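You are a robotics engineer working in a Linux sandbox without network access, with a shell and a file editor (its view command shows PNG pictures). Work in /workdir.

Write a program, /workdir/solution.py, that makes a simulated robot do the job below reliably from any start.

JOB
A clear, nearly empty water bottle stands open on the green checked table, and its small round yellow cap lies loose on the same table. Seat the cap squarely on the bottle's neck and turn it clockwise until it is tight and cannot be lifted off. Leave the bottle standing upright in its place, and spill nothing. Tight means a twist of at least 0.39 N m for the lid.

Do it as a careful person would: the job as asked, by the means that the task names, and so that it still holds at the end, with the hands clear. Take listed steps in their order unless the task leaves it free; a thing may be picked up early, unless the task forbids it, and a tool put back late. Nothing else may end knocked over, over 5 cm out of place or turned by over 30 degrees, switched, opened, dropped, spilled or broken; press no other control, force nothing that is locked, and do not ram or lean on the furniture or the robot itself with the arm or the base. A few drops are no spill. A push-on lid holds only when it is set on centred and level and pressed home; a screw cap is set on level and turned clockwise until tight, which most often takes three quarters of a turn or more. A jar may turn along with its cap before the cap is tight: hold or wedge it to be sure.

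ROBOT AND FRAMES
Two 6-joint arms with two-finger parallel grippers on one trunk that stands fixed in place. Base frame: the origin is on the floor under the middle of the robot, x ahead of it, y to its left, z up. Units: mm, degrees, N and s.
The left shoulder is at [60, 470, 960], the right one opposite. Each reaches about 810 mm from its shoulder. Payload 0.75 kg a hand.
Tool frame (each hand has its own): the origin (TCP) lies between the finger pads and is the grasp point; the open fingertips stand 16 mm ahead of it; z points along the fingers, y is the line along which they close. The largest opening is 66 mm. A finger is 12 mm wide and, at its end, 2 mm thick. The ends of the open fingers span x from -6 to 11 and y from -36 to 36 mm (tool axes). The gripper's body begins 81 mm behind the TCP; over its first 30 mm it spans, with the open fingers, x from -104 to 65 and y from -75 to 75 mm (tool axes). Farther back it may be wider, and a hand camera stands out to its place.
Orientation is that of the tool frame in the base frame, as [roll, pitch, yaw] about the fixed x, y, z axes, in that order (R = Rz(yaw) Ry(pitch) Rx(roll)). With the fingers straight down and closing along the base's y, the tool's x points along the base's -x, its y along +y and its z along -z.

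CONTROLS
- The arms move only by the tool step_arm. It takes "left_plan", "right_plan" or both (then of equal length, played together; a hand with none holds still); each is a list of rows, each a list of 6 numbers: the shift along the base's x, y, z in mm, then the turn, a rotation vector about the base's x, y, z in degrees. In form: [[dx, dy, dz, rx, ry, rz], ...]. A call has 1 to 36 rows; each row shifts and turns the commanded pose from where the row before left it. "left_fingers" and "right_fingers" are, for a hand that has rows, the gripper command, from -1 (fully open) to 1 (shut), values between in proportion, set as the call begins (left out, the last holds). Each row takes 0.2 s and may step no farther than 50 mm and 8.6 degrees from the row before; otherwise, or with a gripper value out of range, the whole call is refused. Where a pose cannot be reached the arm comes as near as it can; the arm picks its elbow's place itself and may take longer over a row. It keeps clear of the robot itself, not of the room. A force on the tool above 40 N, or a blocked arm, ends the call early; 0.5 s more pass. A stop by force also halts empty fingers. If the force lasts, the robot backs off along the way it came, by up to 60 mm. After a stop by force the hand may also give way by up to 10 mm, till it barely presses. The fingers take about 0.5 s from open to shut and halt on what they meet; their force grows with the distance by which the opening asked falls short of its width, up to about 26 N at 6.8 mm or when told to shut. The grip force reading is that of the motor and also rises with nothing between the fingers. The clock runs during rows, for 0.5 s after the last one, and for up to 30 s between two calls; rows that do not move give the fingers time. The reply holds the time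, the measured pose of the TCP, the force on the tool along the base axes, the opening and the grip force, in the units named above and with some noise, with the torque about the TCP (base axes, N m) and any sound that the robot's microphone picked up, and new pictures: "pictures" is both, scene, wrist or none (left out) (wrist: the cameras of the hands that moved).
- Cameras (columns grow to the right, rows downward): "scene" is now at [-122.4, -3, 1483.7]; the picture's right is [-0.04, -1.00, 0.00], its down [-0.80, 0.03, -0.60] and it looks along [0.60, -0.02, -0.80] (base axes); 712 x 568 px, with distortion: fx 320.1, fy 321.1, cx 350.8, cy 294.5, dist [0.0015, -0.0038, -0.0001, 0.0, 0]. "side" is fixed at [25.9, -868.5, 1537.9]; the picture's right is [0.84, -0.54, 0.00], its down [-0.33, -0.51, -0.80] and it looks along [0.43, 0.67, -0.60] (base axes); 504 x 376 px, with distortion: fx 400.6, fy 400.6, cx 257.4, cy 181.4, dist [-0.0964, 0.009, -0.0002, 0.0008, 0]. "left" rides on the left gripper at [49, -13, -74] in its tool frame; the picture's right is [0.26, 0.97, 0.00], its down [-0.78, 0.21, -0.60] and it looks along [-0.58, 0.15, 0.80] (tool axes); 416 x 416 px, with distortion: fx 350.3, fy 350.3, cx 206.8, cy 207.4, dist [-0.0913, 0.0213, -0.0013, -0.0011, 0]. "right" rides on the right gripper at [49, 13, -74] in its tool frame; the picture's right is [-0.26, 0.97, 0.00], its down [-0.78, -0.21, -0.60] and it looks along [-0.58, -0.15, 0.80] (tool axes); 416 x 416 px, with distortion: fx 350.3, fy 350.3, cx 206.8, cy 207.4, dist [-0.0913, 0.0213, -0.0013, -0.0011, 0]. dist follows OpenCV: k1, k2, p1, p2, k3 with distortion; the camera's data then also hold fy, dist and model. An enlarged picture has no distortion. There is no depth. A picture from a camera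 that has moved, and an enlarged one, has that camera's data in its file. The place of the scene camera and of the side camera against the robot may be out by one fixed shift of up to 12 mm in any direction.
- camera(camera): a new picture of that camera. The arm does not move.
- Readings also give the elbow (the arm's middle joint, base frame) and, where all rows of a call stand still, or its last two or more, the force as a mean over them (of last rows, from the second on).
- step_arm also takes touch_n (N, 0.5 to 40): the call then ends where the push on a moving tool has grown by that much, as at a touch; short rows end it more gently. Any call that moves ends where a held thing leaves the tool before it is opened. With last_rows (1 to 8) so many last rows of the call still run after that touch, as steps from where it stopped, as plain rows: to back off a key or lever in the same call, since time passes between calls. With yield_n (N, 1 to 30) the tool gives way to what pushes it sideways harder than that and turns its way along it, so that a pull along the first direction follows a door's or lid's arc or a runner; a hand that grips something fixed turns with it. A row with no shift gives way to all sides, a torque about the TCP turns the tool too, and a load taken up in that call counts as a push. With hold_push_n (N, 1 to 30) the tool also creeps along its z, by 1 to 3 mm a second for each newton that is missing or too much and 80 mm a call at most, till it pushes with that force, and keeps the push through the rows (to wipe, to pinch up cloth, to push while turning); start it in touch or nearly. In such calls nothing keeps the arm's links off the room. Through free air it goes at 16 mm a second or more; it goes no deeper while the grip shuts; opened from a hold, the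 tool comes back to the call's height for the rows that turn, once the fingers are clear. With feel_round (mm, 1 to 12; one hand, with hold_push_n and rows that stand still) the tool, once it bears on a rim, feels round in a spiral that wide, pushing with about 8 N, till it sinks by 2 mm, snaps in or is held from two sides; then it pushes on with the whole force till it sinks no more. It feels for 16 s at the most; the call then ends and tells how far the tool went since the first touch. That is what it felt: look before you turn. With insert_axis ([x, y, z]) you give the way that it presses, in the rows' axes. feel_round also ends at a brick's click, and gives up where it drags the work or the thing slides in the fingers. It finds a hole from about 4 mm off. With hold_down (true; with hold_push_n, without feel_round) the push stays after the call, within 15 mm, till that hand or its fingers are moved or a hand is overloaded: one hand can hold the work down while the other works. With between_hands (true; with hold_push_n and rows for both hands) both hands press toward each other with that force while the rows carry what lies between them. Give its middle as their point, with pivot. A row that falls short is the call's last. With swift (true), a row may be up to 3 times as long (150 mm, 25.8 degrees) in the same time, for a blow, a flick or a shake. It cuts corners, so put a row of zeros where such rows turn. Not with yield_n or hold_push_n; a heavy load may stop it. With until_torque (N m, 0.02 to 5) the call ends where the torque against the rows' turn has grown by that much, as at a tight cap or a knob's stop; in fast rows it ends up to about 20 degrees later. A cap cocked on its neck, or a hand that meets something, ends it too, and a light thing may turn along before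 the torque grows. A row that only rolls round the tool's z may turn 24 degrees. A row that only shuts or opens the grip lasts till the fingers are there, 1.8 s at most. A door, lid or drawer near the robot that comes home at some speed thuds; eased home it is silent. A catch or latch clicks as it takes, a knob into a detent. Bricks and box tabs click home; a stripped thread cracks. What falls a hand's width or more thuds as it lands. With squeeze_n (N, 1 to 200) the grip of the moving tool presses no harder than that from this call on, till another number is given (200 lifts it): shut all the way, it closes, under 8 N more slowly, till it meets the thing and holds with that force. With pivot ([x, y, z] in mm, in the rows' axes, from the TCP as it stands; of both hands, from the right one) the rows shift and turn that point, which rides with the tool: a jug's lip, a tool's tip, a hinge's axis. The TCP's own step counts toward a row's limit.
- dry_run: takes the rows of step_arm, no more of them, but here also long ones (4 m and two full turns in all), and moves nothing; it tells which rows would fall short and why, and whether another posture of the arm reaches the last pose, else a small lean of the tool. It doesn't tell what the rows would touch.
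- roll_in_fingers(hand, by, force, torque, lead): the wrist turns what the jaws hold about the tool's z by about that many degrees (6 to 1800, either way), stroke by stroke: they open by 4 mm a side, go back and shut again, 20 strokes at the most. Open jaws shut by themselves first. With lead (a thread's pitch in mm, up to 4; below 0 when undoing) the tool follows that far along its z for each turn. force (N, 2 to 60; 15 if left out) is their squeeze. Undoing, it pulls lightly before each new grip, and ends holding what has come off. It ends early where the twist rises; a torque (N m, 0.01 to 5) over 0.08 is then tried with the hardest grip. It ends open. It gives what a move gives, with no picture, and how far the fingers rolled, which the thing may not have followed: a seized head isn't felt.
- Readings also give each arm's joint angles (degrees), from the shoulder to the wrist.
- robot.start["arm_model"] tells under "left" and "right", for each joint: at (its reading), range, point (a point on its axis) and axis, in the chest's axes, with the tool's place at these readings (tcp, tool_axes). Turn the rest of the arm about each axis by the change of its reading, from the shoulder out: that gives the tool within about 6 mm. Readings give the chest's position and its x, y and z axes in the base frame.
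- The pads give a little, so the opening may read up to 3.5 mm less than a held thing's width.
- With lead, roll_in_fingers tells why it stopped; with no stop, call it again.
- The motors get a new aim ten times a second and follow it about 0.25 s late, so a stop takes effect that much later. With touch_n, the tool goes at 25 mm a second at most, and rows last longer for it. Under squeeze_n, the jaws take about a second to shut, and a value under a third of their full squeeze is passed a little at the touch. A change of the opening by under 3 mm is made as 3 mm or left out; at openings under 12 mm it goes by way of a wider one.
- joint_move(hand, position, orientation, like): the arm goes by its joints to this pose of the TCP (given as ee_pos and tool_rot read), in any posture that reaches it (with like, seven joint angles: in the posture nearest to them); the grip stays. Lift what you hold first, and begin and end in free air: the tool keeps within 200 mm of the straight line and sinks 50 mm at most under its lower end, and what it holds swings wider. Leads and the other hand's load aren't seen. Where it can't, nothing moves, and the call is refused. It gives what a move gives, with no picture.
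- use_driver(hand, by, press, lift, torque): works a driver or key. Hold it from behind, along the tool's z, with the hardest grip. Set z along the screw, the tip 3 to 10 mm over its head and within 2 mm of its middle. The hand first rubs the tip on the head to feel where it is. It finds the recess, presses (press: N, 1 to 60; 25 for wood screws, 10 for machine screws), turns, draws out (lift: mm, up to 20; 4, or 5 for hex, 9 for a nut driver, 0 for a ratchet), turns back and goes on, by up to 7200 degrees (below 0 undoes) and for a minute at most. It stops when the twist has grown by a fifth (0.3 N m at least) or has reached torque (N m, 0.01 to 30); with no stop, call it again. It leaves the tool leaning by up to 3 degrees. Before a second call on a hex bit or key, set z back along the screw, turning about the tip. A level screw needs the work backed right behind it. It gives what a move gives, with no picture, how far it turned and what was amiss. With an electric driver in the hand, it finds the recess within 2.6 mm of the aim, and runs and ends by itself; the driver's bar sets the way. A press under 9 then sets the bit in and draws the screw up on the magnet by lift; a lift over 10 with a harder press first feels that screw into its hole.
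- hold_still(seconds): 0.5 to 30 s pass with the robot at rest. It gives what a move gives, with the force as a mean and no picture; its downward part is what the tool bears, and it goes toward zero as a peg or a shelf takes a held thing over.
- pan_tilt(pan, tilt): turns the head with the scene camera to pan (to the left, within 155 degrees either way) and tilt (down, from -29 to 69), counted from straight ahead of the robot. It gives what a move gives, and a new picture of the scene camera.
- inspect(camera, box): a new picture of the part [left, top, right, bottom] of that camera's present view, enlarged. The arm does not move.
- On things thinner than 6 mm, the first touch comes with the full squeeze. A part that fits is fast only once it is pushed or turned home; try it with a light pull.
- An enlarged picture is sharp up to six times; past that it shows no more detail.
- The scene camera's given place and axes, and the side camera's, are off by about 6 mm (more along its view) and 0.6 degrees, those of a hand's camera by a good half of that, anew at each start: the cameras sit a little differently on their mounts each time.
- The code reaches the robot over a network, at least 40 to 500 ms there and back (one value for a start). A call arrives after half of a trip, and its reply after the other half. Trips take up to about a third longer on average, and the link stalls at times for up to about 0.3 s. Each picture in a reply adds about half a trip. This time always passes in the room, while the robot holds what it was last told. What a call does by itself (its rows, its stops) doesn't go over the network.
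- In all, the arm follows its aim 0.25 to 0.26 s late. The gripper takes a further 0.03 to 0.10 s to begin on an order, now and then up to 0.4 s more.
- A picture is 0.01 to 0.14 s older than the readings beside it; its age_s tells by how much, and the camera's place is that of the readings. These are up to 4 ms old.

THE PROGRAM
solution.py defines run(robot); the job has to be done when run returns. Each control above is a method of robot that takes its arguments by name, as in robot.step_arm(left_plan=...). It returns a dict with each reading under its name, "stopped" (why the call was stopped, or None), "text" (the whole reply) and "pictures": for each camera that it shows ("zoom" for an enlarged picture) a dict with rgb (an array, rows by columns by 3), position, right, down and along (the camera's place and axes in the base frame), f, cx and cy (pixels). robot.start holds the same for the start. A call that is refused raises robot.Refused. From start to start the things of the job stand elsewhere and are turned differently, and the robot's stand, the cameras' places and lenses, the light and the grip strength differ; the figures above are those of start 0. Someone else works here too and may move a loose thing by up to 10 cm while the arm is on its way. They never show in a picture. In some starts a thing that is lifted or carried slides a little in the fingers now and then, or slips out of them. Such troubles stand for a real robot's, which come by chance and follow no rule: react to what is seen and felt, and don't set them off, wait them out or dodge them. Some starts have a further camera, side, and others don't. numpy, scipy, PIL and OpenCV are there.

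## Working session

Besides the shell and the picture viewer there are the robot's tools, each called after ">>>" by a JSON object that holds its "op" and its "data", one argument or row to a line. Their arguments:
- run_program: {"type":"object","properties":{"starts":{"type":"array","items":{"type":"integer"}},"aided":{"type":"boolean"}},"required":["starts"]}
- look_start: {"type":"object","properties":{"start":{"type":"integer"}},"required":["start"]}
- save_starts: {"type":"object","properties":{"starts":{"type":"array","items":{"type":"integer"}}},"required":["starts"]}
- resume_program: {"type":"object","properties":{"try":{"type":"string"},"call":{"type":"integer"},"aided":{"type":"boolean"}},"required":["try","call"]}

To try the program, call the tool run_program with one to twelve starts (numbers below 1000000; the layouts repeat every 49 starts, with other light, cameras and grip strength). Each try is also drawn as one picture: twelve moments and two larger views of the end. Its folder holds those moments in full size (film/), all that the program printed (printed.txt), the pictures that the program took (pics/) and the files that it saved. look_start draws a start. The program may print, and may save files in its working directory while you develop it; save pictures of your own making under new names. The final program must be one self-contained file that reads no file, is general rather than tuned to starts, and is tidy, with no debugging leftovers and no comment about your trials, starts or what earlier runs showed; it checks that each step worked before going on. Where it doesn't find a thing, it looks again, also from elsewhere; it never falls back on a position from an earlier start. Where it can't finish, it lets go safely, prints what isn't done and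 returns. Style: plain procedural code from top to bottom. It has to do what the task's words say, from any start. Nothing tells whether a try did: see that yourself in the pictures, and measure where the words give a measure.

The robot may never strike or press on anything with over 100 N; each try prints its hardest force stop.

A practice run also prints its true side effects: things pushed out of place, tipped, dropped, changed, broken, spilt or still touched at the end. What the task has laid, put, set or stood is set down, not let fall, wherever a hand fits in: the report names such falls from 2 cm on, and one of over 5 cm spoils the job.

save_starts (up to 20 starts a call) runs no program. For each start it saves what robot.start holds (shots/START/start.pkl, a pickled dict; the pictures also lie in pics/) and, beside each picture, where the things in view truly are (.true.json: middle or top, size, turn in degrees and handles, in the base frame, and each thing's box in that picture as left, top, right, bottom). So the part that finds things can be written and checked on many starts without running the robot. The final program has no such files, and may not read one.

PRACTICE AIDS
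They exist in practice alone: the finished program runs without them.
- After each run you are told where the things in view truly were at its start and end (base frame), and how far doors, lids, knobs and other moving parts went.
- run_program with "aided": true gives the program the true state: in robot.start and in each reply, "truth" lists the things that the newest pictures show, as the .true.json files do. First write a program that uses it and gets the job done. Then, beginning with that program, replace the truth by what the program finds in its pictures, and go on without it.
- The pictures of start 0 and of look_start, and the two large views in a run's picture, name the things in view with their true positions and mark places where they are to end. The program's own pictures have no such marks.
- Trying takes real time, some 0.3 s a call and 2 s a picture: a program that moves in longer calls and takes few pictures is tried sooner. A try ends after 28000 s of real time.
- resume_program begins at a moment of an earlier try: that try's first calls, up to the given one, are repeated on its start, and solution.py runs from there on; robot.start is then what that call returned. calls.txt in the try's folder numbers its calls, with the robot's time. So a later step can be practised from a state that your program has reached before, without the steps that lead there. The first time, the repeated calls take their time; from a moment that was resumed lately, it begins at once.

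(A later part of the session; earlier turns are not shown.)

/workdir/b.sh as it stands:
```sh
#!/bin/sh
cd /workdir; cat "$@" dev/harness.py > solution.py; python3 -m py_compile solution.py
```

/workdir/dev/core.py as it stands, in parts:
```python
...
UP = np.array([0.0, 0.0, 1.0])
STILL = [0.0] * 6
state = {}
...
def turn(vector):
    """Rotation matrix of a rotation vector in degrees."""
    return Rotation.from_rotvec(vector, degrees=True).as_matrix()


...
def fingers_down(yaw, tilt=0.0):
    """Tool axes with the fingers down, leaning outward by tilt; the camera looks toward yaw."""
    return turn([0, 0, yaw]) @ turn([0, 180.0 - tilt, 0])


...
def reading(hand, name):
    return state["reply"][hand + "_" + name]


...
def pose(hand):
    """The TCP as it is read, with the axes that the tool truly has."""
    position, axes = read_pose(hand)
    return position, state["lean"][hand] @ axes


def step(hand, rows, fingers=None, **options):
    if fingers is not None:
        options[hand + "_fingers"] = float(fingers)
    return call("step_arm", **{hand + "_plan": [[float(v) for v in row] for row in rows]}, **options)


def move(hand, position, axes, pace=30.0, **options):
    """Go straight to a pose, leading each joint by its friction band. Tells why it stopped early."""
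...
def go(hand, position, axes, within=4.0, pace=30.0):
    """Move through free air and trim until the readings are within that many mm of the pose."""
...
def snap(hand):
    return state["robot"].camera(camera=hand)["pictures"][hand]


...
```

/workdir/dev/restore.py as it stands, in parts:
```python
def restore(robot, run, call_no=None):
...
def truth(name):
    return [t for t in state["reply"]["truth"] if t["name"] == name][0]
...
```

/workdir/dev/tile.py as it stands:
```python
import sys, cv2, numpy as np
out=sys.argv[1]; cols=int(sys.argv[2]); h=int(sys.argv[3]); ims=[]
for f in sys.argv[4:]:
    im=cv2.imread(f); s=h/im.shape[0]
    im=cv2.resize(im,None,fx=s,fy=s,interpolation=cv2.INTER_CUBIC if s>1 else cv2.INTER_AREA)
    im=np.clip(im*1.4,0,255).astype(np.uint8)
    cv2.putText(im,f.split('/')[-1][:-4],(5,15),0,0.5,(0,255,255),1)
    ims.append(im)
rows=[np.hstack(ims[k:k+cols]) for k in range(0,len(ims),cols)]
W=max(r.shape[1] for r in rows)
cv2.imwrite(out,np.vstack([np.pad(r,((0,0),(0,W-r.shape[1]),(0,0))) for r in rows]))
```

>>> {"op": "resume_program", "data": {
  "try": "016_start6",
  "call": 107,
  "aided": true
}}

```text
start 6: the program ran to its end; ended at 205 s after 25 calls; force stops 0; side effects: water bottle was pushed out of place; water bottle is still touched; water bottle/cap is still touched; picture: runs/018_start6/film.png
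truly, at the start (base frame, mm): water bottle middle [395.0, -116.0, 856.0], turned -16.0 degrees; lid middle [450.0, 100.0, 756.0], turned -90.0 degrees
truly, at the end (base frame, mm): water bottle middle [431.0, 138.0, 857.0], turned -16.0 degrees; lid middle [431.0, 139.0, 960.0], turned 50.0 degrees; full paper roll middle [668.0, 133.0, 778.0], turned 60.0 degrees; printer feed button middle [698.0, 13.0, 796.0], slid to -0.0 (shut 0.0, open 2.0); ballpoint pen middle [604.0, -98.0, 755.0], turned -73.0 degrees; printer test button middle [701.0, -5.0, 796.0], slid to -0.0 (shut 0.0, open 2.0); printer power button middle [705.0, -24.0, 796.0], slid to -0.0 (shut 0.0, open 2.0); packing tape roll middle [644.0, 371.0, 776.0], turned -34.0 degrees; lid release button middle [745.0, 50.0, 798.0], slid to -0.0 (shut 0.0, open 3.0); tape dispenser middle [677.0, 354.0, 783.0], turned -34.0 degrees; dispenser roller middle [709.0, 312.0, 780.0], turned to 0.0 degrees (shut 0.0, open 360.0); label printer middle [743.0, 2.0, 775.0], turned -80.0 degrees; paper end middle [746.0, 2.0, 790.0], its own corners [[747.0, 30.0, 764.0], [756.0, -25.0, 764.0], [763.0, -24.0, 808.0], [754.0, 31.0, 808.0]], 40% lying open; printer lid middle [770.0, 7.0, 801.0], turned to 0.3 degrees (shut 0.0, open 112.0); dispenser roller middle [688.0, 439.0, 780.0], turned to 0.0 degrees (shut 0.0, open 360.0); tape dispenser middle [659.0, 483.0, 783.0], turned -38.0 degrees
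truly, parts that move: printer feed button slides from 0 (shut) to 2 (open) mm: -0 at the start, -0 to -0 on the way, -0 at the end; printer test button slides from 0 (shut) to 2 (open) mm: -0 at the start, -0 to -0 on the way, -0 at the end; printer power button slides from 0 (shut) to 2 (open) mm: -0 at the start, -0 to -0 on the way, -0 at the end; lid release button slides from 0 (shut) to 3 (open) mm: -0 at the start, -0 to -0 on the way, -0 at the end; dispenser roller turns from 0 (shut) to 360 (open) degrees: 0 at the start, 0 to 0 on the way, 0 at the end; printer lid turns from 0 (shut) to 112 (open) degrees: 0.3 at the start, 0.3 to 0.3 on the way, 0.3 at the end; dispenser roller turns from 0 (shut) to 360 (open) degrees: 0 at the start, 0 to 0 on the way, 0 at the end
 138, 960] y53.0 t0
 17 190.4 L [433.8, 140.1, 964.4] q7 12.8 F [4.7, -4.5, 3.1] M [0.38, 0.18, 0.73] op 29.9/32.5    | bottle [430, 138, 857] y-16.0 t0 | lid [431, 138, 960] y52.0 t0
 18 192.2 L [433.8, 140.1, 964.4] q7 10.9 F [3.6, -4.0, 2.7] M [0.38, 0.17, 0.75] op 29.9/33.2    | bottle [430, 138, 857] y-16.0 t0 | lid [431, 139, 960] y51.0 t0
 19 194.0 L [433.8, 140.1, 964.4] q7 9.2 F [3.4, -3.5, 2.6] M [0.38, 0.13, 0.78] op 30.2/33.8    | bottle [430, 138, 857] y-16.0 t0 | lid [431, 139, 960] y50.0 t0
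 20 195.8 L [434.2, 139.8, 964.4] q7 6.6 F [8.7, -8.4, 4.2] M [0.36, 0.13, 0.69] op 30.2/33.5    | bottle [430, 138, 857] y-16.0 t0 | lid [431, 139, 960] y50.0 t0
 21 197.7 L [434.3, 139.6, 964.2] q7 4.3 F [14.2, -13.2, 8.4] M [0.38, 0.19, 0.65] op 30.2/33.3    | bottle [430, 138, 857] y-16.0 t0 | lid [431, 139, 960] y50.0 t0
 22 199.5 L [434.0, 139.8, 964.2] q7 1.8 F [3.4, -3.9, 1.2] M [0.19, -0.03, 0.63] op 30.4/32.6    | bottle [431, 138, 857] y-16.0 t0 | lid [431, 139, 960] y50.0 t0
 23 201.3 L [433.9, 139.9, 964.2] q7 -0.4 F [4.4, -3.7, 1.8] M [0.18, -0.1, 0.54] op 30.4/33.1    | bottle [431, 138, 857] y-16.0 t0 | lid [431, 139, 960] y50.0 t0
 24 203.2 L [433.8, 139.9, 964.2] q7 -2.3 F [6.4, -6.8, 4.2] M [0.35, 0.12, 0.52] op 30.4/32.5    | bottle [431, 138, 857] y-16.0 t0 | lid [431, 139, 960] y50.0 t0
 25 205.0 L [433.8, 140.0, 964.2] q7 -4.4 F [3.7, -4.3, 1.9] M [0.14, -0.08, 0.46] op 30.4/33.1    | bottle [431, 138, 857] y-16.0 t0 | lid [431, 139, 960] y50.0 t0
26.1 L 0.47 R -0.24 lid 62.0 z 960.0 bottle -16.0 t0 rel 78.0 
24.3 L 0.51 R -0.27 lid 60.0 z 960.0 bottle -16.0 t0 rel 76.0 
22.3 L 0.53 R -0.34 lid 58.0 z 960.0 bottle -16.0 t0 rel 74.0 
20.5 L 0.58 R -0.41 lid 57.0 z 960.0 bottle -16.0 t0 rel 73.0 
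18.7 L 0.60 R -0.43 lid 56.0 z 960.0 bottle -16.0 t0 rel 72.0 
16.7 L 0.66 R -0.48 lid 55.0 z 960.0 bottle -16.0 t0 rel 71.0 
14.8 L 0.69 R -0.50 lid 53.0 z 960.0 bottle -16.0 t0 rel 69.0 
12.8 L 0.73 R -0.57 lid 52.0 z 960.0 bottle -16.0 t0 rel 68.0 
10.9 L 0.75 R -0.52 lid 51.0 z 960.0 bottle -16.0 t0 rel 67.0 
9.2 L 0.78 R -0.62 lid 50.0 z 960.0 bottle -16.0 t0 rel 66.0 
6.6 L 0.69 R -0.57 lid 50.0 z 960.0 bottle -16.0 t0 rel 66.0 
4.3 L 0.65 R -0.53 lid 50.0 z 960.0 bottle -16.0 t0 rel 66.0 
1.8 L 0.63 R -0.50 lid 50.0 z 960.0 bottle -16.0 t0 rel 66.0 
-0.4 L 0.54 R -0.48 lid 50.0 z 960.0 bottle -16.0 t0 rel 66.0 
-2.3 L 0.52 R -0.47 lid 50.0 z 960.0 bottle -16.0 t0 rel 66.0 
-4.4 L 0.46 R -0.45 lid 50.0 z 960.0 bottle -16.0 t0 rel 66.0
```

```bash
cd /workdir && head -9 runs/018_start6/printed.txt | cut -c1-230; ls runs/018_start6/pics
```

```text
  1 165.2 R [430.3, 137.9, 934.2] q7 26.5 F [3.6, 4.1, -5.8] M [0.37, -0.08, 0.1] op 32.2/30.3    | bottle [430, 138, 857] y-16.0 t0 | lid [430, 138, 960] y62.0 t0
  2 167.4 R [430.5, 137.9, 934.3] q7 26.8 F [2.3, 1.9, -5.0] M [0.3, -0.02, 0.09] op 66.1/0.0 {'right_fingers': -1.0}   | bottle [430, 138, 857] y-16.0 t0 | lid [430, 138, 960] y62.0 t0
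  3 169.9 R [429.4, 136.4, 904.5] q7 22.7 F [-11.0, -17.0, 7.4] M [-0.37, 0.08, -0.1] op 66.1/0.1    | bottle [430, 138, 857] y-16.0 t0 | lid [430, 138, 960] y62.0 t0
  4 171.5 R [429.3, 138.0, 893.4] q7 22.9 F [-11.9, -16.7, 7.7] M [0.23, -0.14, 0.15] op 66.1/0.2    | bottle [430, 138, 857] y-16.0 t0 | lid [430, 138, 960] y62.0 t0
  5 camera ['right'] | bottle [430, 138, 857] y-16.0 t0 | lid [430, 138, 960] y62.0 t0
  6 174.2 R [430.4, 137.6, 893.4] q7 23.1 F [-10.1, -14.8, 6.5] M [0.32, -0.06, 0.04] op 60.6/32.7 {'right_fingers': 1.0}   | bottle [430, 138, 857] y-16.0 t0 | lid [430, 138, 960] y62.0 t0
  7 camera ['right'] | bottle [430, 138, 857] y-16.0 t0 | lid [430, 138, 960] y62.0 t0
  8 camera ['scene'] | bottle [430, 138, 857] y-16.0 t0 | lid [430, 138, 960] y62.0 t0
  9 inspect ['scene', [234, 232, 353, 327]] | bottle [430, 138, 857] y-16.0 t0 | lid [430, 138, 960] y62.0 t0
142_right.json
142_right.png
144_right.json
144_right.png
145_scene.json
145_scene.png
146_zoom.json
146_zoom.png
```

```bash
cd /workdir/runs/018_start6/pics; python3 ../../../dev/tile.py ../../../my/a.png 3 450 142_right.png 144_right.png 146_zoom.png
```

```text
(no output)
```

View /workdir/my/a.png

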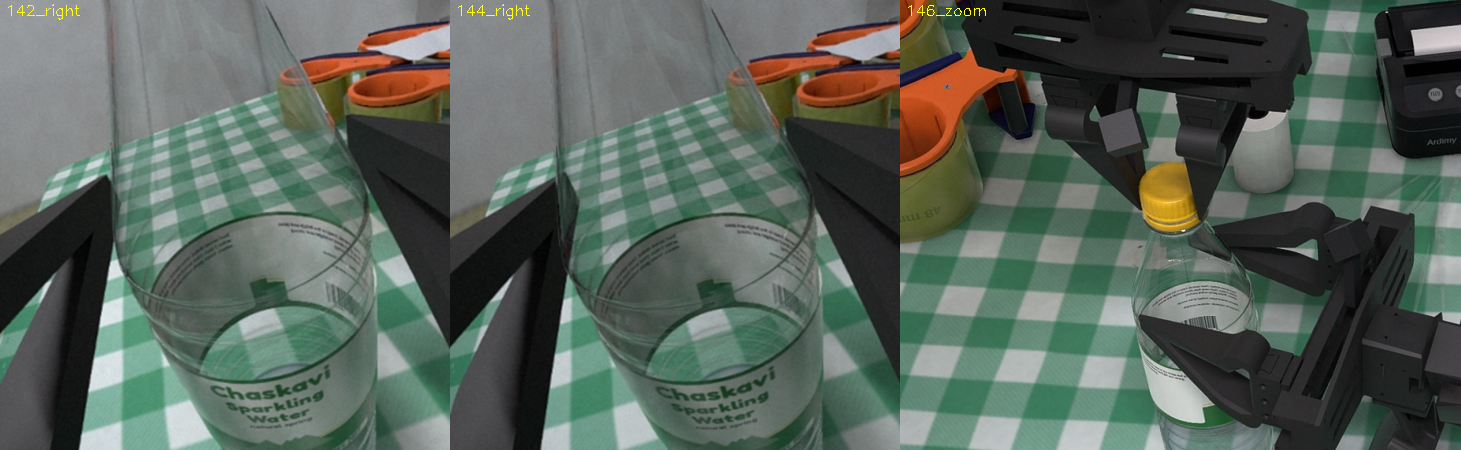

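```bash
cd /workdir && cat > dev/e26.py <<'E'

def run(robot):
    restore(robot, "013_start6")
    CIN = np.array([2.2, 0.3, 10.9])
    down = fingers_down(60)
    p, R = pose("left")
    c0 = p + R @ CIN + [0.6, 0, 0]
    out = []
    def st(tag):
        l, b = truth("lid"), truth("water bottle")
        out.append("%s z %.1f lid %s y%s t%s bottle %s t%s Mz %.2f %s" % (tag, reading("left", "ee_pos")[2], l["centre"], l["yaw"], l["tilt"], b["centre"], b["tilt"], reading("left", "moment")[2], (state["reply"]["stopped"] or "")[:40]))
    for off, tilt in (([0, 2, 0], [0, 0, 0]), ([-3.5, 0, 0], [0, 0, 0]), ([0, -5, 0], [0, 0, 0]), ([0, 0, 0], [5, 0, 0]), ([0, 0, 0], [0, 9, 0])):
        A = turn(tilt) @ down
        go("left", c0 + off + 6 * UP - A @ CIN, A, 1.0)
        move("left", c0 + off - 4 * UP - A @ CIN, A, 4)
        st("%s %s hover" % (off, tilt))
        step("left", [STILL] * 10, hold_push_n=5); st("   pressed")
        piv = [float(v) for v in pose("left")[1] @ CIN]
        step("left", [[0, 0, 0, 0, 0, -6]] * 15, hold_push_n=5, until_torque=0.25, pivot=piv); st("   turned")
        snap("right")
        step("left", [[0, 0, 0, 0, 0, 6]] * 20, hold_push_n=2, pivot=[float(v) for v in pose("left")[1] @ CIN]); st("   back")
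        step("left", [[0, 0, 4, 0, 0, 0]] * 10 + [STILL] * 2); st("   lifted")
    print("\n".join(out))
E
./b.sh dev/core.py dev/restore.py dev/e26.py
```

```text
(no output)
```

>>> {"op": "resume_program", "data": {
  "try": "013_start6",
  "call": 96,
  "aided": true
}}

```text
start 6: the program ran to its end; ended at 250 s after 49 calls; force stops 0; side effects: water bottle was pushed out of place; water bottle is still touched; picture: runs/019_start6/film.png
truly, at the start (base frame, mm): water bottle middle [395.0, -116.0, 856.0], turned -16.0 degrees; lid middle [450.0, 100.0, 756.0], turned -90.0 degrees
truly, at the end (base frame, mm): water bottle middle [426.0, 141.0, 857.0], turned 3.0 degrees; lid middle [641.0, 188.0, 756.0], turned -137.0 degrees; full paper roll middle [668.0, 133.0, 778.0], turned 60.0 degrees; printer feed button middle [698.0, 13.0, 796.0], slid to -0.0 (shut 0.0, open 2.0); printer test button middle [701.0, -5.0, 796.0], slid to -0.0 (shut 0.0, open 2.0); ballpoint pen middle [604.0, -98.0, 755.0], turned -73.0 degrees; printer power button middle [705.0, -24.0, 796.0], slid to -0.0 (shut 0.0, open 2.0); packing tape roll middle [644.0, 371.0, 776.0], turned -34.0 degrees; lid release button middle [745.0, 50.0, 798.0], slid to -0.0 (shut 0.0, open 3.0); tape dispenser middle [677.0, 354.0, 783.0], turned -34.0 degrees; dispenser roller middle [709.0, 312.0, 780.0], turned to 0.0 degrees (shut 0.0, open 360.0); label printer middle [743.0, 2.0, 775.0], turned -80.0 degrees; paper end middle [746.0, 2.0, 790.0], its own corners [[747.0, 30.0, 764.0], [756.0, -25.0, 764.0], [763.0, -24.0, 808.0], [754.0, 31.0, 808.0]], 40% lying open; printer lid middle [770.0, 7.0, 801.0], turned to 0.3 degrees (shut 0.0, open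 112.0); dispenser roller middle [688.0, 439.0, 780.0], turned to 0.0 degrees (shut 0.0, open 360.0); tape dispenser middle [659.0, 483.0, 783.0], turned -38.0 degrees
truly, parts that move: printer feed button slides from 0 (shut) to 2 (open) mm: -0 at the start, -0 to -0 on the way, -0 at the end; printer test button slides from 0 (shut) to 2 (open) mm: -0 at the start, -0 to -0 on the way, -0 at the end; printer power button slides from 0 (shut) to 2 (open) mm: -0 at the start, -0 to -0 on the way, -0 at the end; lid release button slides from 0 (shut) to 3 (open) mm: -0 at the start, -0 to -0 on the way, -0 at the end; dispenser roller turns from 0 (shut) to 360 (open) degrees: 0 at the start, 0 to 0 on the way, 0 at the end; printer lid turns from 0 (shut) to 112 (open) degrees: 0.3 at the start, 0.3 to 0.3 on the way, 0.3 at the end; dispenser roller turns from 0 (shut) to 360 (open) degrees: 0 at the start, 0 to 0 on the way, 0 at the end
0] hover z 982.1 lid [428.0, 141.0, 974.0] y-46.0 t1 bottle [429.0, 138.0, 857.0] t0 Mz 0.00 
   pressed z 977.0 lid [429.0, 140.0, 969.0] y-46.0 t2 bottle [430.0, 138.0, 856.0] t0 Mz -0.03 
   turned z 970.6 lid [427.0, 140.0, 963.0] y-135.0 t2 bottle [428.0, 137.0, 857.0] t1 Mz 0.05 
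   back z 971.0 lid [428.0, 140.0, 963.0] y-15.0 t2 bottle [428.0, 137.0, 857.0] t1 Mz -0.08 
   lifted z 998.8 lid [427.0, 141.0, 991.0] y-15.0 t2 bottle [428.0, 137.0, 857.0] t1 Mz -0.02 
[-3.5, 0, 0] [0, 0, 0] hover z 979.6 lid [424.0, 137.0, 972.0] y-45.0 t1 bottle [428.0, 137.0, 857.0] t1 Mz -0.01 
   pressed z 977.3 lid [426.0, 136.0, 970.0] y-45.0 t1 bottle [429.0, 137.0, 857.0] t1 Mz -0.01 
   turned z 976.6 lid [428.0, 139.0, 969.0] y-135.0 t2 bottle [429.0, 137.0, 857.0] t1 Mz 0.07 
   back z 971.4 lid [424.0, 143.0, 963.0] y-68.0 t1 bottle [426.0, 142.0, 857.0] t1 Mz -0.59 
   lifted z 993.7 lid [423.0, 149.0, 986.0] y-66.0 t1 bottle [423.0, 142.0, 857.0] t1 Mz -0.01 
[0, -5, 0] [0, 0, 0] hover z 980.9 lid [434.0, 144.0, 973.0] y-96.0 t1 bottle [424.0, 142.0, 857.0] t1 Mz -0.02 
   pressed z 978.0 lid [434.0, 144.0, 970.0] y-96.0 t2 bottle [424.0, 142.0, 857.0] t1 Mz -0.03 
   turned z 979.2 lid [432.0, 119.0, 972.0] y174.0 t5 bottle [428.0, 140.0, 857.0] t2 Mz 0.18 
   back z 978.0 lid [427.0, 149.0, 970.0] y-61.0 t2 bottle [426.0, 141.0, 857.0] t1 Mz -0.10 
   lifted z 1012.6 lid [426.0, 148.0, 1005.0] y-61.0 t2 bottle [426.0, 141.0, 857.0] t1 Mz 0.01 
[0, 0, 0] [5, 0, 0] hover z 982.5 lid [436.0, 151.0, 975.0] y-91.0 t4 bottle [427.0, 141.0, 857.0] t1 Mz -0.03 
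   pressed z 978.2 lid [435.0, 152.0, 971.0] y-91.0 t3 bottle [427.0, 141.0, 857.0] t1 Mz 0.06 
   turned z 979.1 lid [434.0, 125.0, 973.0] y179.0 t5 bottle [429.0, 139.0, 857.0] t3 Mz 0.13 
   back z 978.5 lid [427.0, 153.0, 971.0] y-61.0 t1 bottle [429.0, 139.0, 857.0] t2 Mz -0.10 
   lifted z 1001.4 lid [427.0, 156.0, 994.0] y-60.0 t2 bottle [428.0, 140.0, 857.0] t2 Mz -0.01 
[0, 0, 0] [0, 9, 0] hover z 983.7 lid [437.0, 151.0, 975.0] y-90.0 t10 bottle [428.0, 140.0, 857.0] t2 Mz 0.04 
   pressed z 978.8 lid [436.0, 152.0, 970.0] y-84.0 t9 bottle [428.0, 140.0, 857.0] t1 Mz 0.00 
   turned z 977.7 lid [620.0, 184.0, 769.0] y7.0 t13 bottle [428.0, 140.0, 857.0] t1 Mz -0.01 stopped in row 14 (left hand): the held 
   back z 965.8 lid [641.0, 188.0, 756.0] y-137.0 t0 bottle [427.0, 141.0, 857.0] t1 Mz -0.43 
   lifted z 1001.0 lid [641.0, 188.0, 756.0] y-137.0 t0 bottle [426.0, 141.0, 857.0] t1 Mz 0.00
```

```bash
cd /workdir && cat > dev/e26.py <<'E'

def run(robot):
    restore(robot, "013_start6")
    CIN = np.array([2.2, 0.3, 10.9])
    down = fingers_down(60)
    p, R = pose("left")
    c0 = p + R @ CIN + [0.6, 0, 0]
    out = []
    def st(tag):
        l, b = truth("lid"), truth("water bottle")
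        out.append("%s t %.0f %s lid %s t%s bottle %s t%s %s" % (tag, state["reply"]["clock"], reading("left", "ee_pos"), [int(v) for v in l["centre"]], l["tilt"], [int(v) for v in b["centre"]], b["tilt"], state["reply"]["text"].split("head pan")[1][20:].replace("\n", " ")[:200]))
    for off, tilt in (([0, 0, 0], [0, 0, 0]), ([0, 2, 0], [0, 0, 0]), ([-3.5, 0, 0], [0, 0, 0]), ([0, -3, 0], [0, 0, 0]), ([0, 0, 0], [5, 0, 0]), ([0, 0, 0], [0, 9, 0])):
        A = turn(tilt) @ down
        go("left", c0 + off + 6 * UP - A @ CIN, A, 1.0)
        move("left", c0 + off - 4 * UP - A @ CIN, A, 4)
        st("%s %s hover" % (off, tilt))
        step("left", [STILL] * 10, hold_push_n=5, feel_round=4); st("   felt")
        snap("right")
        step("left", [[0, 0, 4, 0, 0, 0]] * 10 + [STILL] * 2); st("   lifted")
    print("\n".join(out))
E
./b.sh dev/core.py dev/restore.py dev/e26.py
```

```text
(no output)
```

>>> {"op": "resume_program", "data": {
  "try": "013_start6",
  "call": 96,
  "aided": true
}}

```text
start 6: the program ran to its end; ended at 315 s after 52 calls; force stops 1, the hardest at 40 N; side effects: water bottle was pushed out of place; water bottle is still touched; water bottle/cap is still touched; picture: runs/020_start6/film.png
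truly, at the start (base frame, mm): water bottle middle [395.0, -116.0, 856.0], turned -16.0 degrees; lid middle [450.0, 100.0, 756.0], turned -90.0 degrees
truly, at the end (base frame, mm): water bottle middle [430.0, 138.0, 857.0], turned -16.0 degrees; lid middle [421.0, 137.0, 1009.0], turned -43.0 degrees; full paper roll middle [668.0, 133.0, 778.0], turned 60.0 degrees; printer feed button middle [698.0, 13.0, 796.0], slid to -0.0 (shut 0.0, open 2.0); printer test button middle [701.0, -5.0, 796.0], slid to -0.0 (shut 0.0, open 2.0); ballpoint pen middle [604.0, -98.0, 755.0], turned -73.0 degrees; printer power button middle [705.0, -24.0, 796.0], slid to -0.0 (shut 0.0, open 2.0); lid release button middle [745.0, 50.0, 798.0], slid to -0.0 (shut 0.0, open 3.0); packing tape roll middle [644.0, 371.0, 776.0], turned -34.0 degrees; tape dispenser middle [677.0, 354.0, 783.0], turned -34.0 degrees; dispenser roller middle [709.0, 312.0, 780.0], turned to 0.0 degrees (shut 0.0, open 360.0); label printer middle [743.0, 2.0, 775.0], turned -80.0 degrees; paper end middle [746.0, 2.0, 790.0], its own corners [[747.0, 30.0, 764.0], [756.0, -25.0, 764.0], [763.0, -24.0, 808.0], [754.0, 31.0, 808.0]], 40% lying open; printer lid middle [770.0, 7.0, 801.0], turned to 0.3 degrees (shut 0.0, open 112.0); dispenser roller middle [688.0, 439.0, 780.0], turned to 0.0 degrees (shut 0.0, open 360.0); tape dispenser middle [659.0, 483.0, 783.0], turned -38.0 degrees
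truly, parts that move: printer feed button slides from 0 (shut) to 2 (open) mm: -0 at the start, -0 to -0 on the way, -0 at the end; printer test button slides from 0 (shut) to 2 (open) mm: -0 at the start, -0 to -0 on the way, -0 at the end; printer power button slides from 0 (shut) to 2 (open) mm: -0 at the start, -0 to -0 on the way, -0 at the end; lid release button slides from 0 (shut) to 3 (open) mm: -0 at the start, -0 to -0 on the way, -0 at the end; dispenser roller turns from 0 (shut) to 360 (open) degrees: 0 at the start, 0 to 0 on the way, 0 at the end; printer lid turns from 0 (shut) to 112 (open) degrees: 0.3 at the start, 0.3 to 0.3 on the way, 0.3 at the end; dispenser roller turns from 0 (shut) to 360 (open) degrees: 0 at the start, 0 to 0 on the way, 0 at the end
 camera ['right'] | bottle [431, 137, 857] y-16.0 t1 | lid [429, 139, 975] y-42.0 t16
 52 314.7 L [424.2, 140.3, 1013.3] q7 99.8 F [-19.6, 16.9, -10.0] M [-0.14, -0.32, 0.0] op 29.9/31.8    | bottle [430, 138, 857] y-16.0 t0 | lid [421, 137, 1009] y-43.0 t16
[0, 0, 0] [0, 0, 0] hover t 141 [430.1, 142.5, 981.6] lid [428, 138, 974] t1 bottle [429, 138, 857] t0 
   felt t 159 [431.8, 142.4, 968.9] lid [429, 138, 963] t0 bottle [430, 138, 856] t0 
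   lifted t 163 [436.7, 149.1, 991.2] lid [434, 145, 984] t1 bottle [428, 139, 857] t0 
[0, 2, 0] [0, 0, 0] hover t 172 [432.9, 145.0, 982.9] lid [430, 141, 976] t2 bottle [428, 139, 857] t0 
   felt t 191 [432.3, 145.0, 973.3] lid [430, 141, 967] t9 bottle [429, 138, 857] t0 
   lifted t 194 [428.5, 146.4, 1000.1] lid [426, 142, 994] t8 bottle [427, 139, 857] t0 
[-3.5, 0, 0] [0, 0, 0] hover t 204 [427.2, 141.7, 982.6] lid [424, 138, 976] t8 bottle [427, 139, 857] t0 
   felt t 222 [434.3, 141.3, 969.9] lid [432, 136, 965] t6 bottle [430, 138, 857] t1 stops so far: 1, the hardest at 40 N stopped in row 10 (right hand): the force on the tool passed its limit at 40 N (the readings are from after the stop); the commanded pose is now the measured one
   lifted t 225 [433.8, 141.3, 1005.0] lid [431, 137, 1000] t6 bottle [430, 138, 857] t1 stops so far: 1, the hardest at 40 N
[0, -3, 0] [0, 0, 0] hover t 232 [430.7, 138.6, 979.2] lid [428, 134, 974] t6 bottle [430, 138, 857] t1 stops so far: 1, the hardest at 40 N
   felt t 249 [434.9, 139.7, 970.4] lid [432, 134, 966] t12 bottle [431, 137, 857] t1 stops so far: 1, the hardest at 40 N
   lifted t 253 [427.8, 135.7, 996.1] lid [425, 131, 991] t11 bottle [430, 138, 857] t1 stops so far: 1, the hardest at 40 N
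[0, 0, 0] [5, 0, 0] hover t 262 [431.2, 142.0, 983.8] lid [428, 138, 978] t16 bottle [430, 138, 857] t1 stops so far: 1, the hardest at 40 N
   felt t 280 [439.3, 143.7, 973.0] lid [437, 140, 969] t7 bottle [432, 137, 857] t2 stops so far: 1, the hardest at 40 N
   lifted t 284 [436.9, 144.4, 995.0] lid [435, 141, 990] t7 bottle [431, 137, 857] t1 stops so far: 1, the hardest at 40 N
[0, 0, 0] [0, 9, 0] hover t 293 [432.6, 142.1, 980.0] lid [430, 139, 976] t17 bottle [431, 137, 857] t1 stops so far: 1, the hardest at 40 N
   felt t 311 [431.7, 142.6, 978.7] lid [429, 139, 975] t16 bottle [431, 137, 857] t1 stops so far: 1, the hardest at 40 N
   lifted t 315 [424.2, 140.3, 1013.3] lid [421, 137, 1009] t16 bottle [430, 138, 857] t0 stops so far: 1, the hardest at 40 N
```

```bash
cd /workdir && tail -18 runs/020_start6/printed.txt | head -7 | cut -c1-330
```

```text
[0, 0, 0] [0, 0, 0] hover t 141 [430.1, 142.5, 981.6] lid [428, 138, 974] t1 bottle [429, 138, 857] t0 
   felt t 159 [431.8, 142.4, 968.9] lid [429, 138, 963] t0 bottle [430, 138, 856] t0 
   lifted t 163 [436.7, 149.1, 991.2] lid [434, 145, 984] t1 bottle [428, 139, 857] t0 
[0, 2, 0] [0, 0, 0] hover t 172 [432.9, 145.0, 982.9] lid [430, 141, 976] t2 bottle [428, 139, 857] t0 
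   felt t 191 [432.3, 145.0, 973.3] lid [430, 141, 967] t9 bottle [429, 138, 857] t0 
   lifted t 194 [428.5, 146.4, 1000.1] lid [426, 142, 994] t8 bottle [427, 139, 857] t0 
[-3.5, 0, 0] [0, 0, 0] hover t 204 [427.2, 141.7, 982.6] lid [424, 138, 976] t8 bottle [427, 139, 857] t0 
```

```bash
cd /workdir && python3 - <<'E'
import pickle,glob,numpy as np
np.set_printoptions(precision=0,suppress=True)
A=[]
for f in glob.glob('shots/*/start.pkl'):
    s=pickle.load(open(f,'rb')); A.append(s['left_ee_pos']+s['right_ee_pos']+[s['left_tool_rot'][1],s['right_tool_rot'][1],s['left_opening'],s['right_opening']])
A=np.array(A); print(A.min(0),A.max(0))
print([ (j['range']) for j in s['arm_model']['right']['joints']] if 'joints' in s['arm_model']['right'] else s['arm_model']['right'])
E
cat > dev/e27.py <<'E'

def run(robot):
    restore(robot, "013_start6")
    down = fingers_down(0)
    p, R = pose("left")
    go("left", p + 20 * UP, down, 3)
    out = []
    rng = np.random.default_rng(1)
    for k in range(4):
        target = p + 22 * UP + np.r_[rng.uniform(-2, 2, 2), 0]
        errs = []
        for i in range(4):
            move("left", target, down)
            errs.append(np.round(pose("left")[0] - target, 1).tolist())
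        out.append("go   %s" % errs)
    for k in range(4):
        target = p + 22 * UP + np.r_[rng.uniform(-2, 2, 2), 0]
        errs = []
        for i in range(3):
            miss = target - pose("left")[0] if (k or i) else np.zeros(3)
            step("left", [[3, 3, 15, 0, 0, 0]] * 2 + [STILL] + [np.r_[miss / 2 + [-3, -3, -6], 0, 0, 0]] * 2 + [[0, 0, -3, 0, 0, 0]] * 6 + [STILL] * 2)
            errs.append(np.round(pose("left")[0] - target, 1).tolist())
        out.append("loop %s" % errs)
    errs = []
    for i in range(4):
        step("left", [[0, 0, -2.5, 0, 0, 0]] * 2 + [STILL] * 2)
        errs.append(np.round(pose("left")[0] - target, 1).tolist())
    out.append("down %s" % errs)
    print("\n".join(out))
E
./b.sh dev/core.py dev/restore.py dev/e27.py
```

```text
[ 262.   23. 1067.  258. -743. 1054.   -0.   -2.   66.   66.] [ 357.  275. 1159.  410.  -29. 1156.   -0.   -0.   66.   66.]
{'at': [50.53, 9.53, 0.0, 75.93, 0.06, 95.01, 50.39], 'range': [[-175.0, 175.0], [-104.0, 70.0], [0.0, 0.0], [2.0, 178.0], [-175.0, 175.0], [-105.0, 126.0], [-175.0, 175.0]], 'point': [[60.0, -470.0, -48.1], [60.0, -470.0, 0.0], [60.0, -470.0, 0.0], [128.9, -386.3, 286.0], [255.7, -232.4, 301.8], [319.0, -155.5, 309.8], [318.4, -156.1, 205.0]], 'axis': [[0.0, 0.0, 1.0], [-0.7719, 0.6357, 0.0], [0.0, 0.0, 0.0], [-0.7719, 0.6357, 0.0], [0.6337, 0.7695, 0.0792], [-0.772, 0.6357, 0.001], [-0.006, -0.0057, -1.0]], 'slides': [False, False, False, False, False, False, False], 'tcp': [317.9, -156.6, 110.0], 'tool_axes': [[-1.0, -0.0017, 0.0052], [-0.0017, 1.0, -0.0057], [-0.0052, -0.0057, -1.0]]}
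```

>>> {"op": "resume_program", "data": {
  "try": "013_start6",
  "call": 96,
  "aided": true
}}

```text
start 6: the program ran to its end; ended at 210 s after 36 calls; force stops 0; side effects: water bottle was pushed out of place; water bottle is still touched; water bottle/cap is still touched; picture: runs/021_start6/film.png
truly, at the start (base frame, mm): water bottle middle [395.0, -116.0, 856.0], turned -16.0 degrees; lid middle [450.0, 100.0, 756.0], turned -90.0 degrees
truly, at the end (base frame, mm): water bottle middle [429.0, 138.0, 856.0], turned -16.0 degrees; lid middle [426.0, 139.0, 983.0], turned -106.0 degrees; full paper roll middle [668.0, 133.0, 778.0], turned 60.0 degrees; printer feed button middle [698.0, 13.0, 796.0], slid to -0.0 (shut 0.0, open 2.0); printer test button middle [701.0, -5.0, 796.0], slid to -0.0 (shut 0.0, open 2.0); ballpoint pen middle [604.0, -98.0, 755.0], turned -73.0 degrees; printer power button middle [705.0, -24.0, 796.0], slid to -0.0 (shut 0.0, open 2.0); lid release button middle [745.0, 50.0, 798.0], slid to -0.0 (shut 0.0, open 3.0); packing tape roll middle [644.0, 371.0, 776.0], turned -34.0 degrees; tape dispenser middle [677.0, 354.0, 783.0], turned -34.0 degrees; dispenser roller middle [709.0, 312.0, 780.0], turned to 0.0 degrees (shut 0.0, open 360.0); label printer middle [743.0, 2.0, 775.0], turned -80.0 degrees; paper end middle [746.0, 2.0, 790.0], its own corners [[747.0, 30.0, 764.0], [756.0, -25.0, 764.0], [763.0, -24.0, 808.0], [754.0, 31.0, 808.0]], 40% lying open; printer lid middle [770.0, 7.0, 801.0], turned to 0.3 degrees (shut 0.0, open 112.0); dispenser roller middle [688.0, 439.0, 780.0], turned to 0.0 degrees (shut 0.0, open 360.0); tape dispenser middle [659.0, 483.0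, 783.0], turned -38.0 degrees
truly, parts that move: printer feed button slides from 0 (shut) to 2 (open) mm: -0 at the start, -0 to -0 on the way, -0 at the end; printer test button slides from 0 (shut) to 2 (open) mm: -0 at the start, -0 to -0 on the way, -0 at the end; printer power button slides from 0 (shut) to 2 (open) mm: -0 at the start, -0 to -0 on the way, -0 at the end; lid release button slides from 0 (shut) to 3 (open) mm: -0 at the start, -0 to -0 on the way, -0 at the end; dispenser roller turns from 0 (shut) to 360 (open) degrees: 0 at the start, 0 to 0 on the way, 0 at the end; printer lid turns from 0 (shut) to 112 (open) degrees: 0.3 at the start, 0.3 to 0.3 on the way, 0.3 at the end; dispenser roller turns from 0 (shut) to 360 (open) degrees: 0 at the start, 0 to 0 on the way, 0 at the end
1.6, 1009.9] q7 40.0 F [18.2, -16.2, 6.2] M [0.26, 0.21, -0.02] op 30.2/32.0    | bottle [430, 138, 857] y-16.0 t0 | lid [428, 140, 1002] y-106.0 t1
 27 186.3 L [430.7, 142.7, 1004.4] q7 40.0 F [20.0, -17.4, 6.3] M [0.27, 0.24, -0.04] op 30.2/32.0    | bottle [430, 138, 857] y-16.0 t0 | lid [427, 141, 996] y-106.0 t1
 28 189.8 L [429.9, 142.9, 1007.8] q7 40.0 F [20.2, -16.7, 6.1] M [0.25, 0.27, -0.04] op 30.2/32.0    | bottle [430, 138, 857] y-16.0 t0 | lid [426, 141, 1000] y-106.0 t1
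 29 193.2 L [429.6, 143.2, 1009.0] q7 40.0 F [19.5, -17.3, 6.6] M [0.27, 0.21, -0.03] op 30.2/31.7    | bottle [430, 138, 857] y-16.0 t0 | lid [426, 141, 1001] y-106.0 t1
 30 196.6 L [429.8, 141.5, 1010.3] q7 40.2 F [16.8, -13.9, 5.6] M [0.28, 0.2, -0.05] op 30.2/31.7    | bottle [430, 138, 856] y-16.0 t0 | lid [426, 140, 1002] y-106.0 t1
 31 200.0 L [429.8, 142.2, 1007.5] q7 40.1 F [17.7, -14.2, 6.4] M [0.26, 0.25, -0.02] op 30.2/32.0    | bottle [430, 138, 856] y-16.0 t0 | lid [426, 140, 1000] y-106.0 t1
 32 203.7 L [429.8, 141.2, 1009.6] q7 40.2 F [15.9, -12.2, 7.6] M [0.25, 0.25, -0.05] op 30.2/32.2    | bottle [430, 138, 856] y-16.0 t0 | lid [427, 139, 1002] y-106.0 t1
 33 205.3 L [430.4, 141.0, 1005.7] q7 40.2 F [12.7, -11.3, 7.2] M [0.28, 0.24, -0.04] op 30.2/32.1    | bottle [430, 138, 856] y-16.0 t0 | lid [427, 139, 998] y-106.0 t1
 34 206.9 L [429.5, 141.6, 998.7] q7 40.3 F [8.8, -7.2, 1.5] M [0.14, 0.14, -0.05] op 30.2/32.3    | bottle [429, 138, 856] y-16.0 t0 | lid [426, 140, 991] y-106.0 t1
 35 208.5 L [429.1, 141.7, 993.1] q7 40.3 F [15.4, -13.8, 4.4] M [0.22, 0.25, -0.03] op 30.2/32.2    | bottle [429, 138, 856] y-16.0 t0 | lid [426, 140, 985] y-106.0 t1
 36 210.1 L [429.4, 141.3, 990.5] q7 40.3 F [13.9, -11.3, 4.7] M [0.21, 0.24, -0.04] op 30.2/31.7    | bottle [429, 138, 856] y-16.0 t0 | lid [426, 139, 983] y-106.0 t1
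go   [[0.8, 0.6, 0.9], [0.8, 0.1, 1.4], [-1.0, -0.4, 1.8], [0.5, 1.2, 1.9]]
go   [[0.1, 0.6, -3.5], [-1.3, -0.2, 1.2], [-0.9, -0.2, 0.3], [-0.2, 0.3, -0.2]]
go   [[-0.5, -0.3, 3.2], [-0.0, -0.1, 1.6], [0.8, -0.7, 0.1], [1.1, -0.2, -0.3]]
go   [[0.3, 1.8, -2.4], [-0.8, -0.0, -2.3], [0.9, 0.5, -2.8], [-0.4, -1.0, -1.0]]
loop [[1.1, 0.1, 3.9], [0.2, -0.2, -1.2], [-0.3, 0.1, 0.3]]
loop [[0.2, 0.0, -0.2], [0.2, 0.3, -0.3], [-0.2, -0.4, 2.3]]
loop [[0.7, -0.3, -3.2], [-0.1, -0.1, 0.2], [-0.4, 0.2, 1.4]]
loop [[-0.1, -0.1, 2.7], [-0.1, 0.6, -0.1], [-0.1, -0.4, 2.0]]
down [[0.5, -0.6, -1.9], [-0.4, -0.0, -8.9], [-0.8, 0.1, -14.5], [-0.5, -0.3, -17.1]]
```

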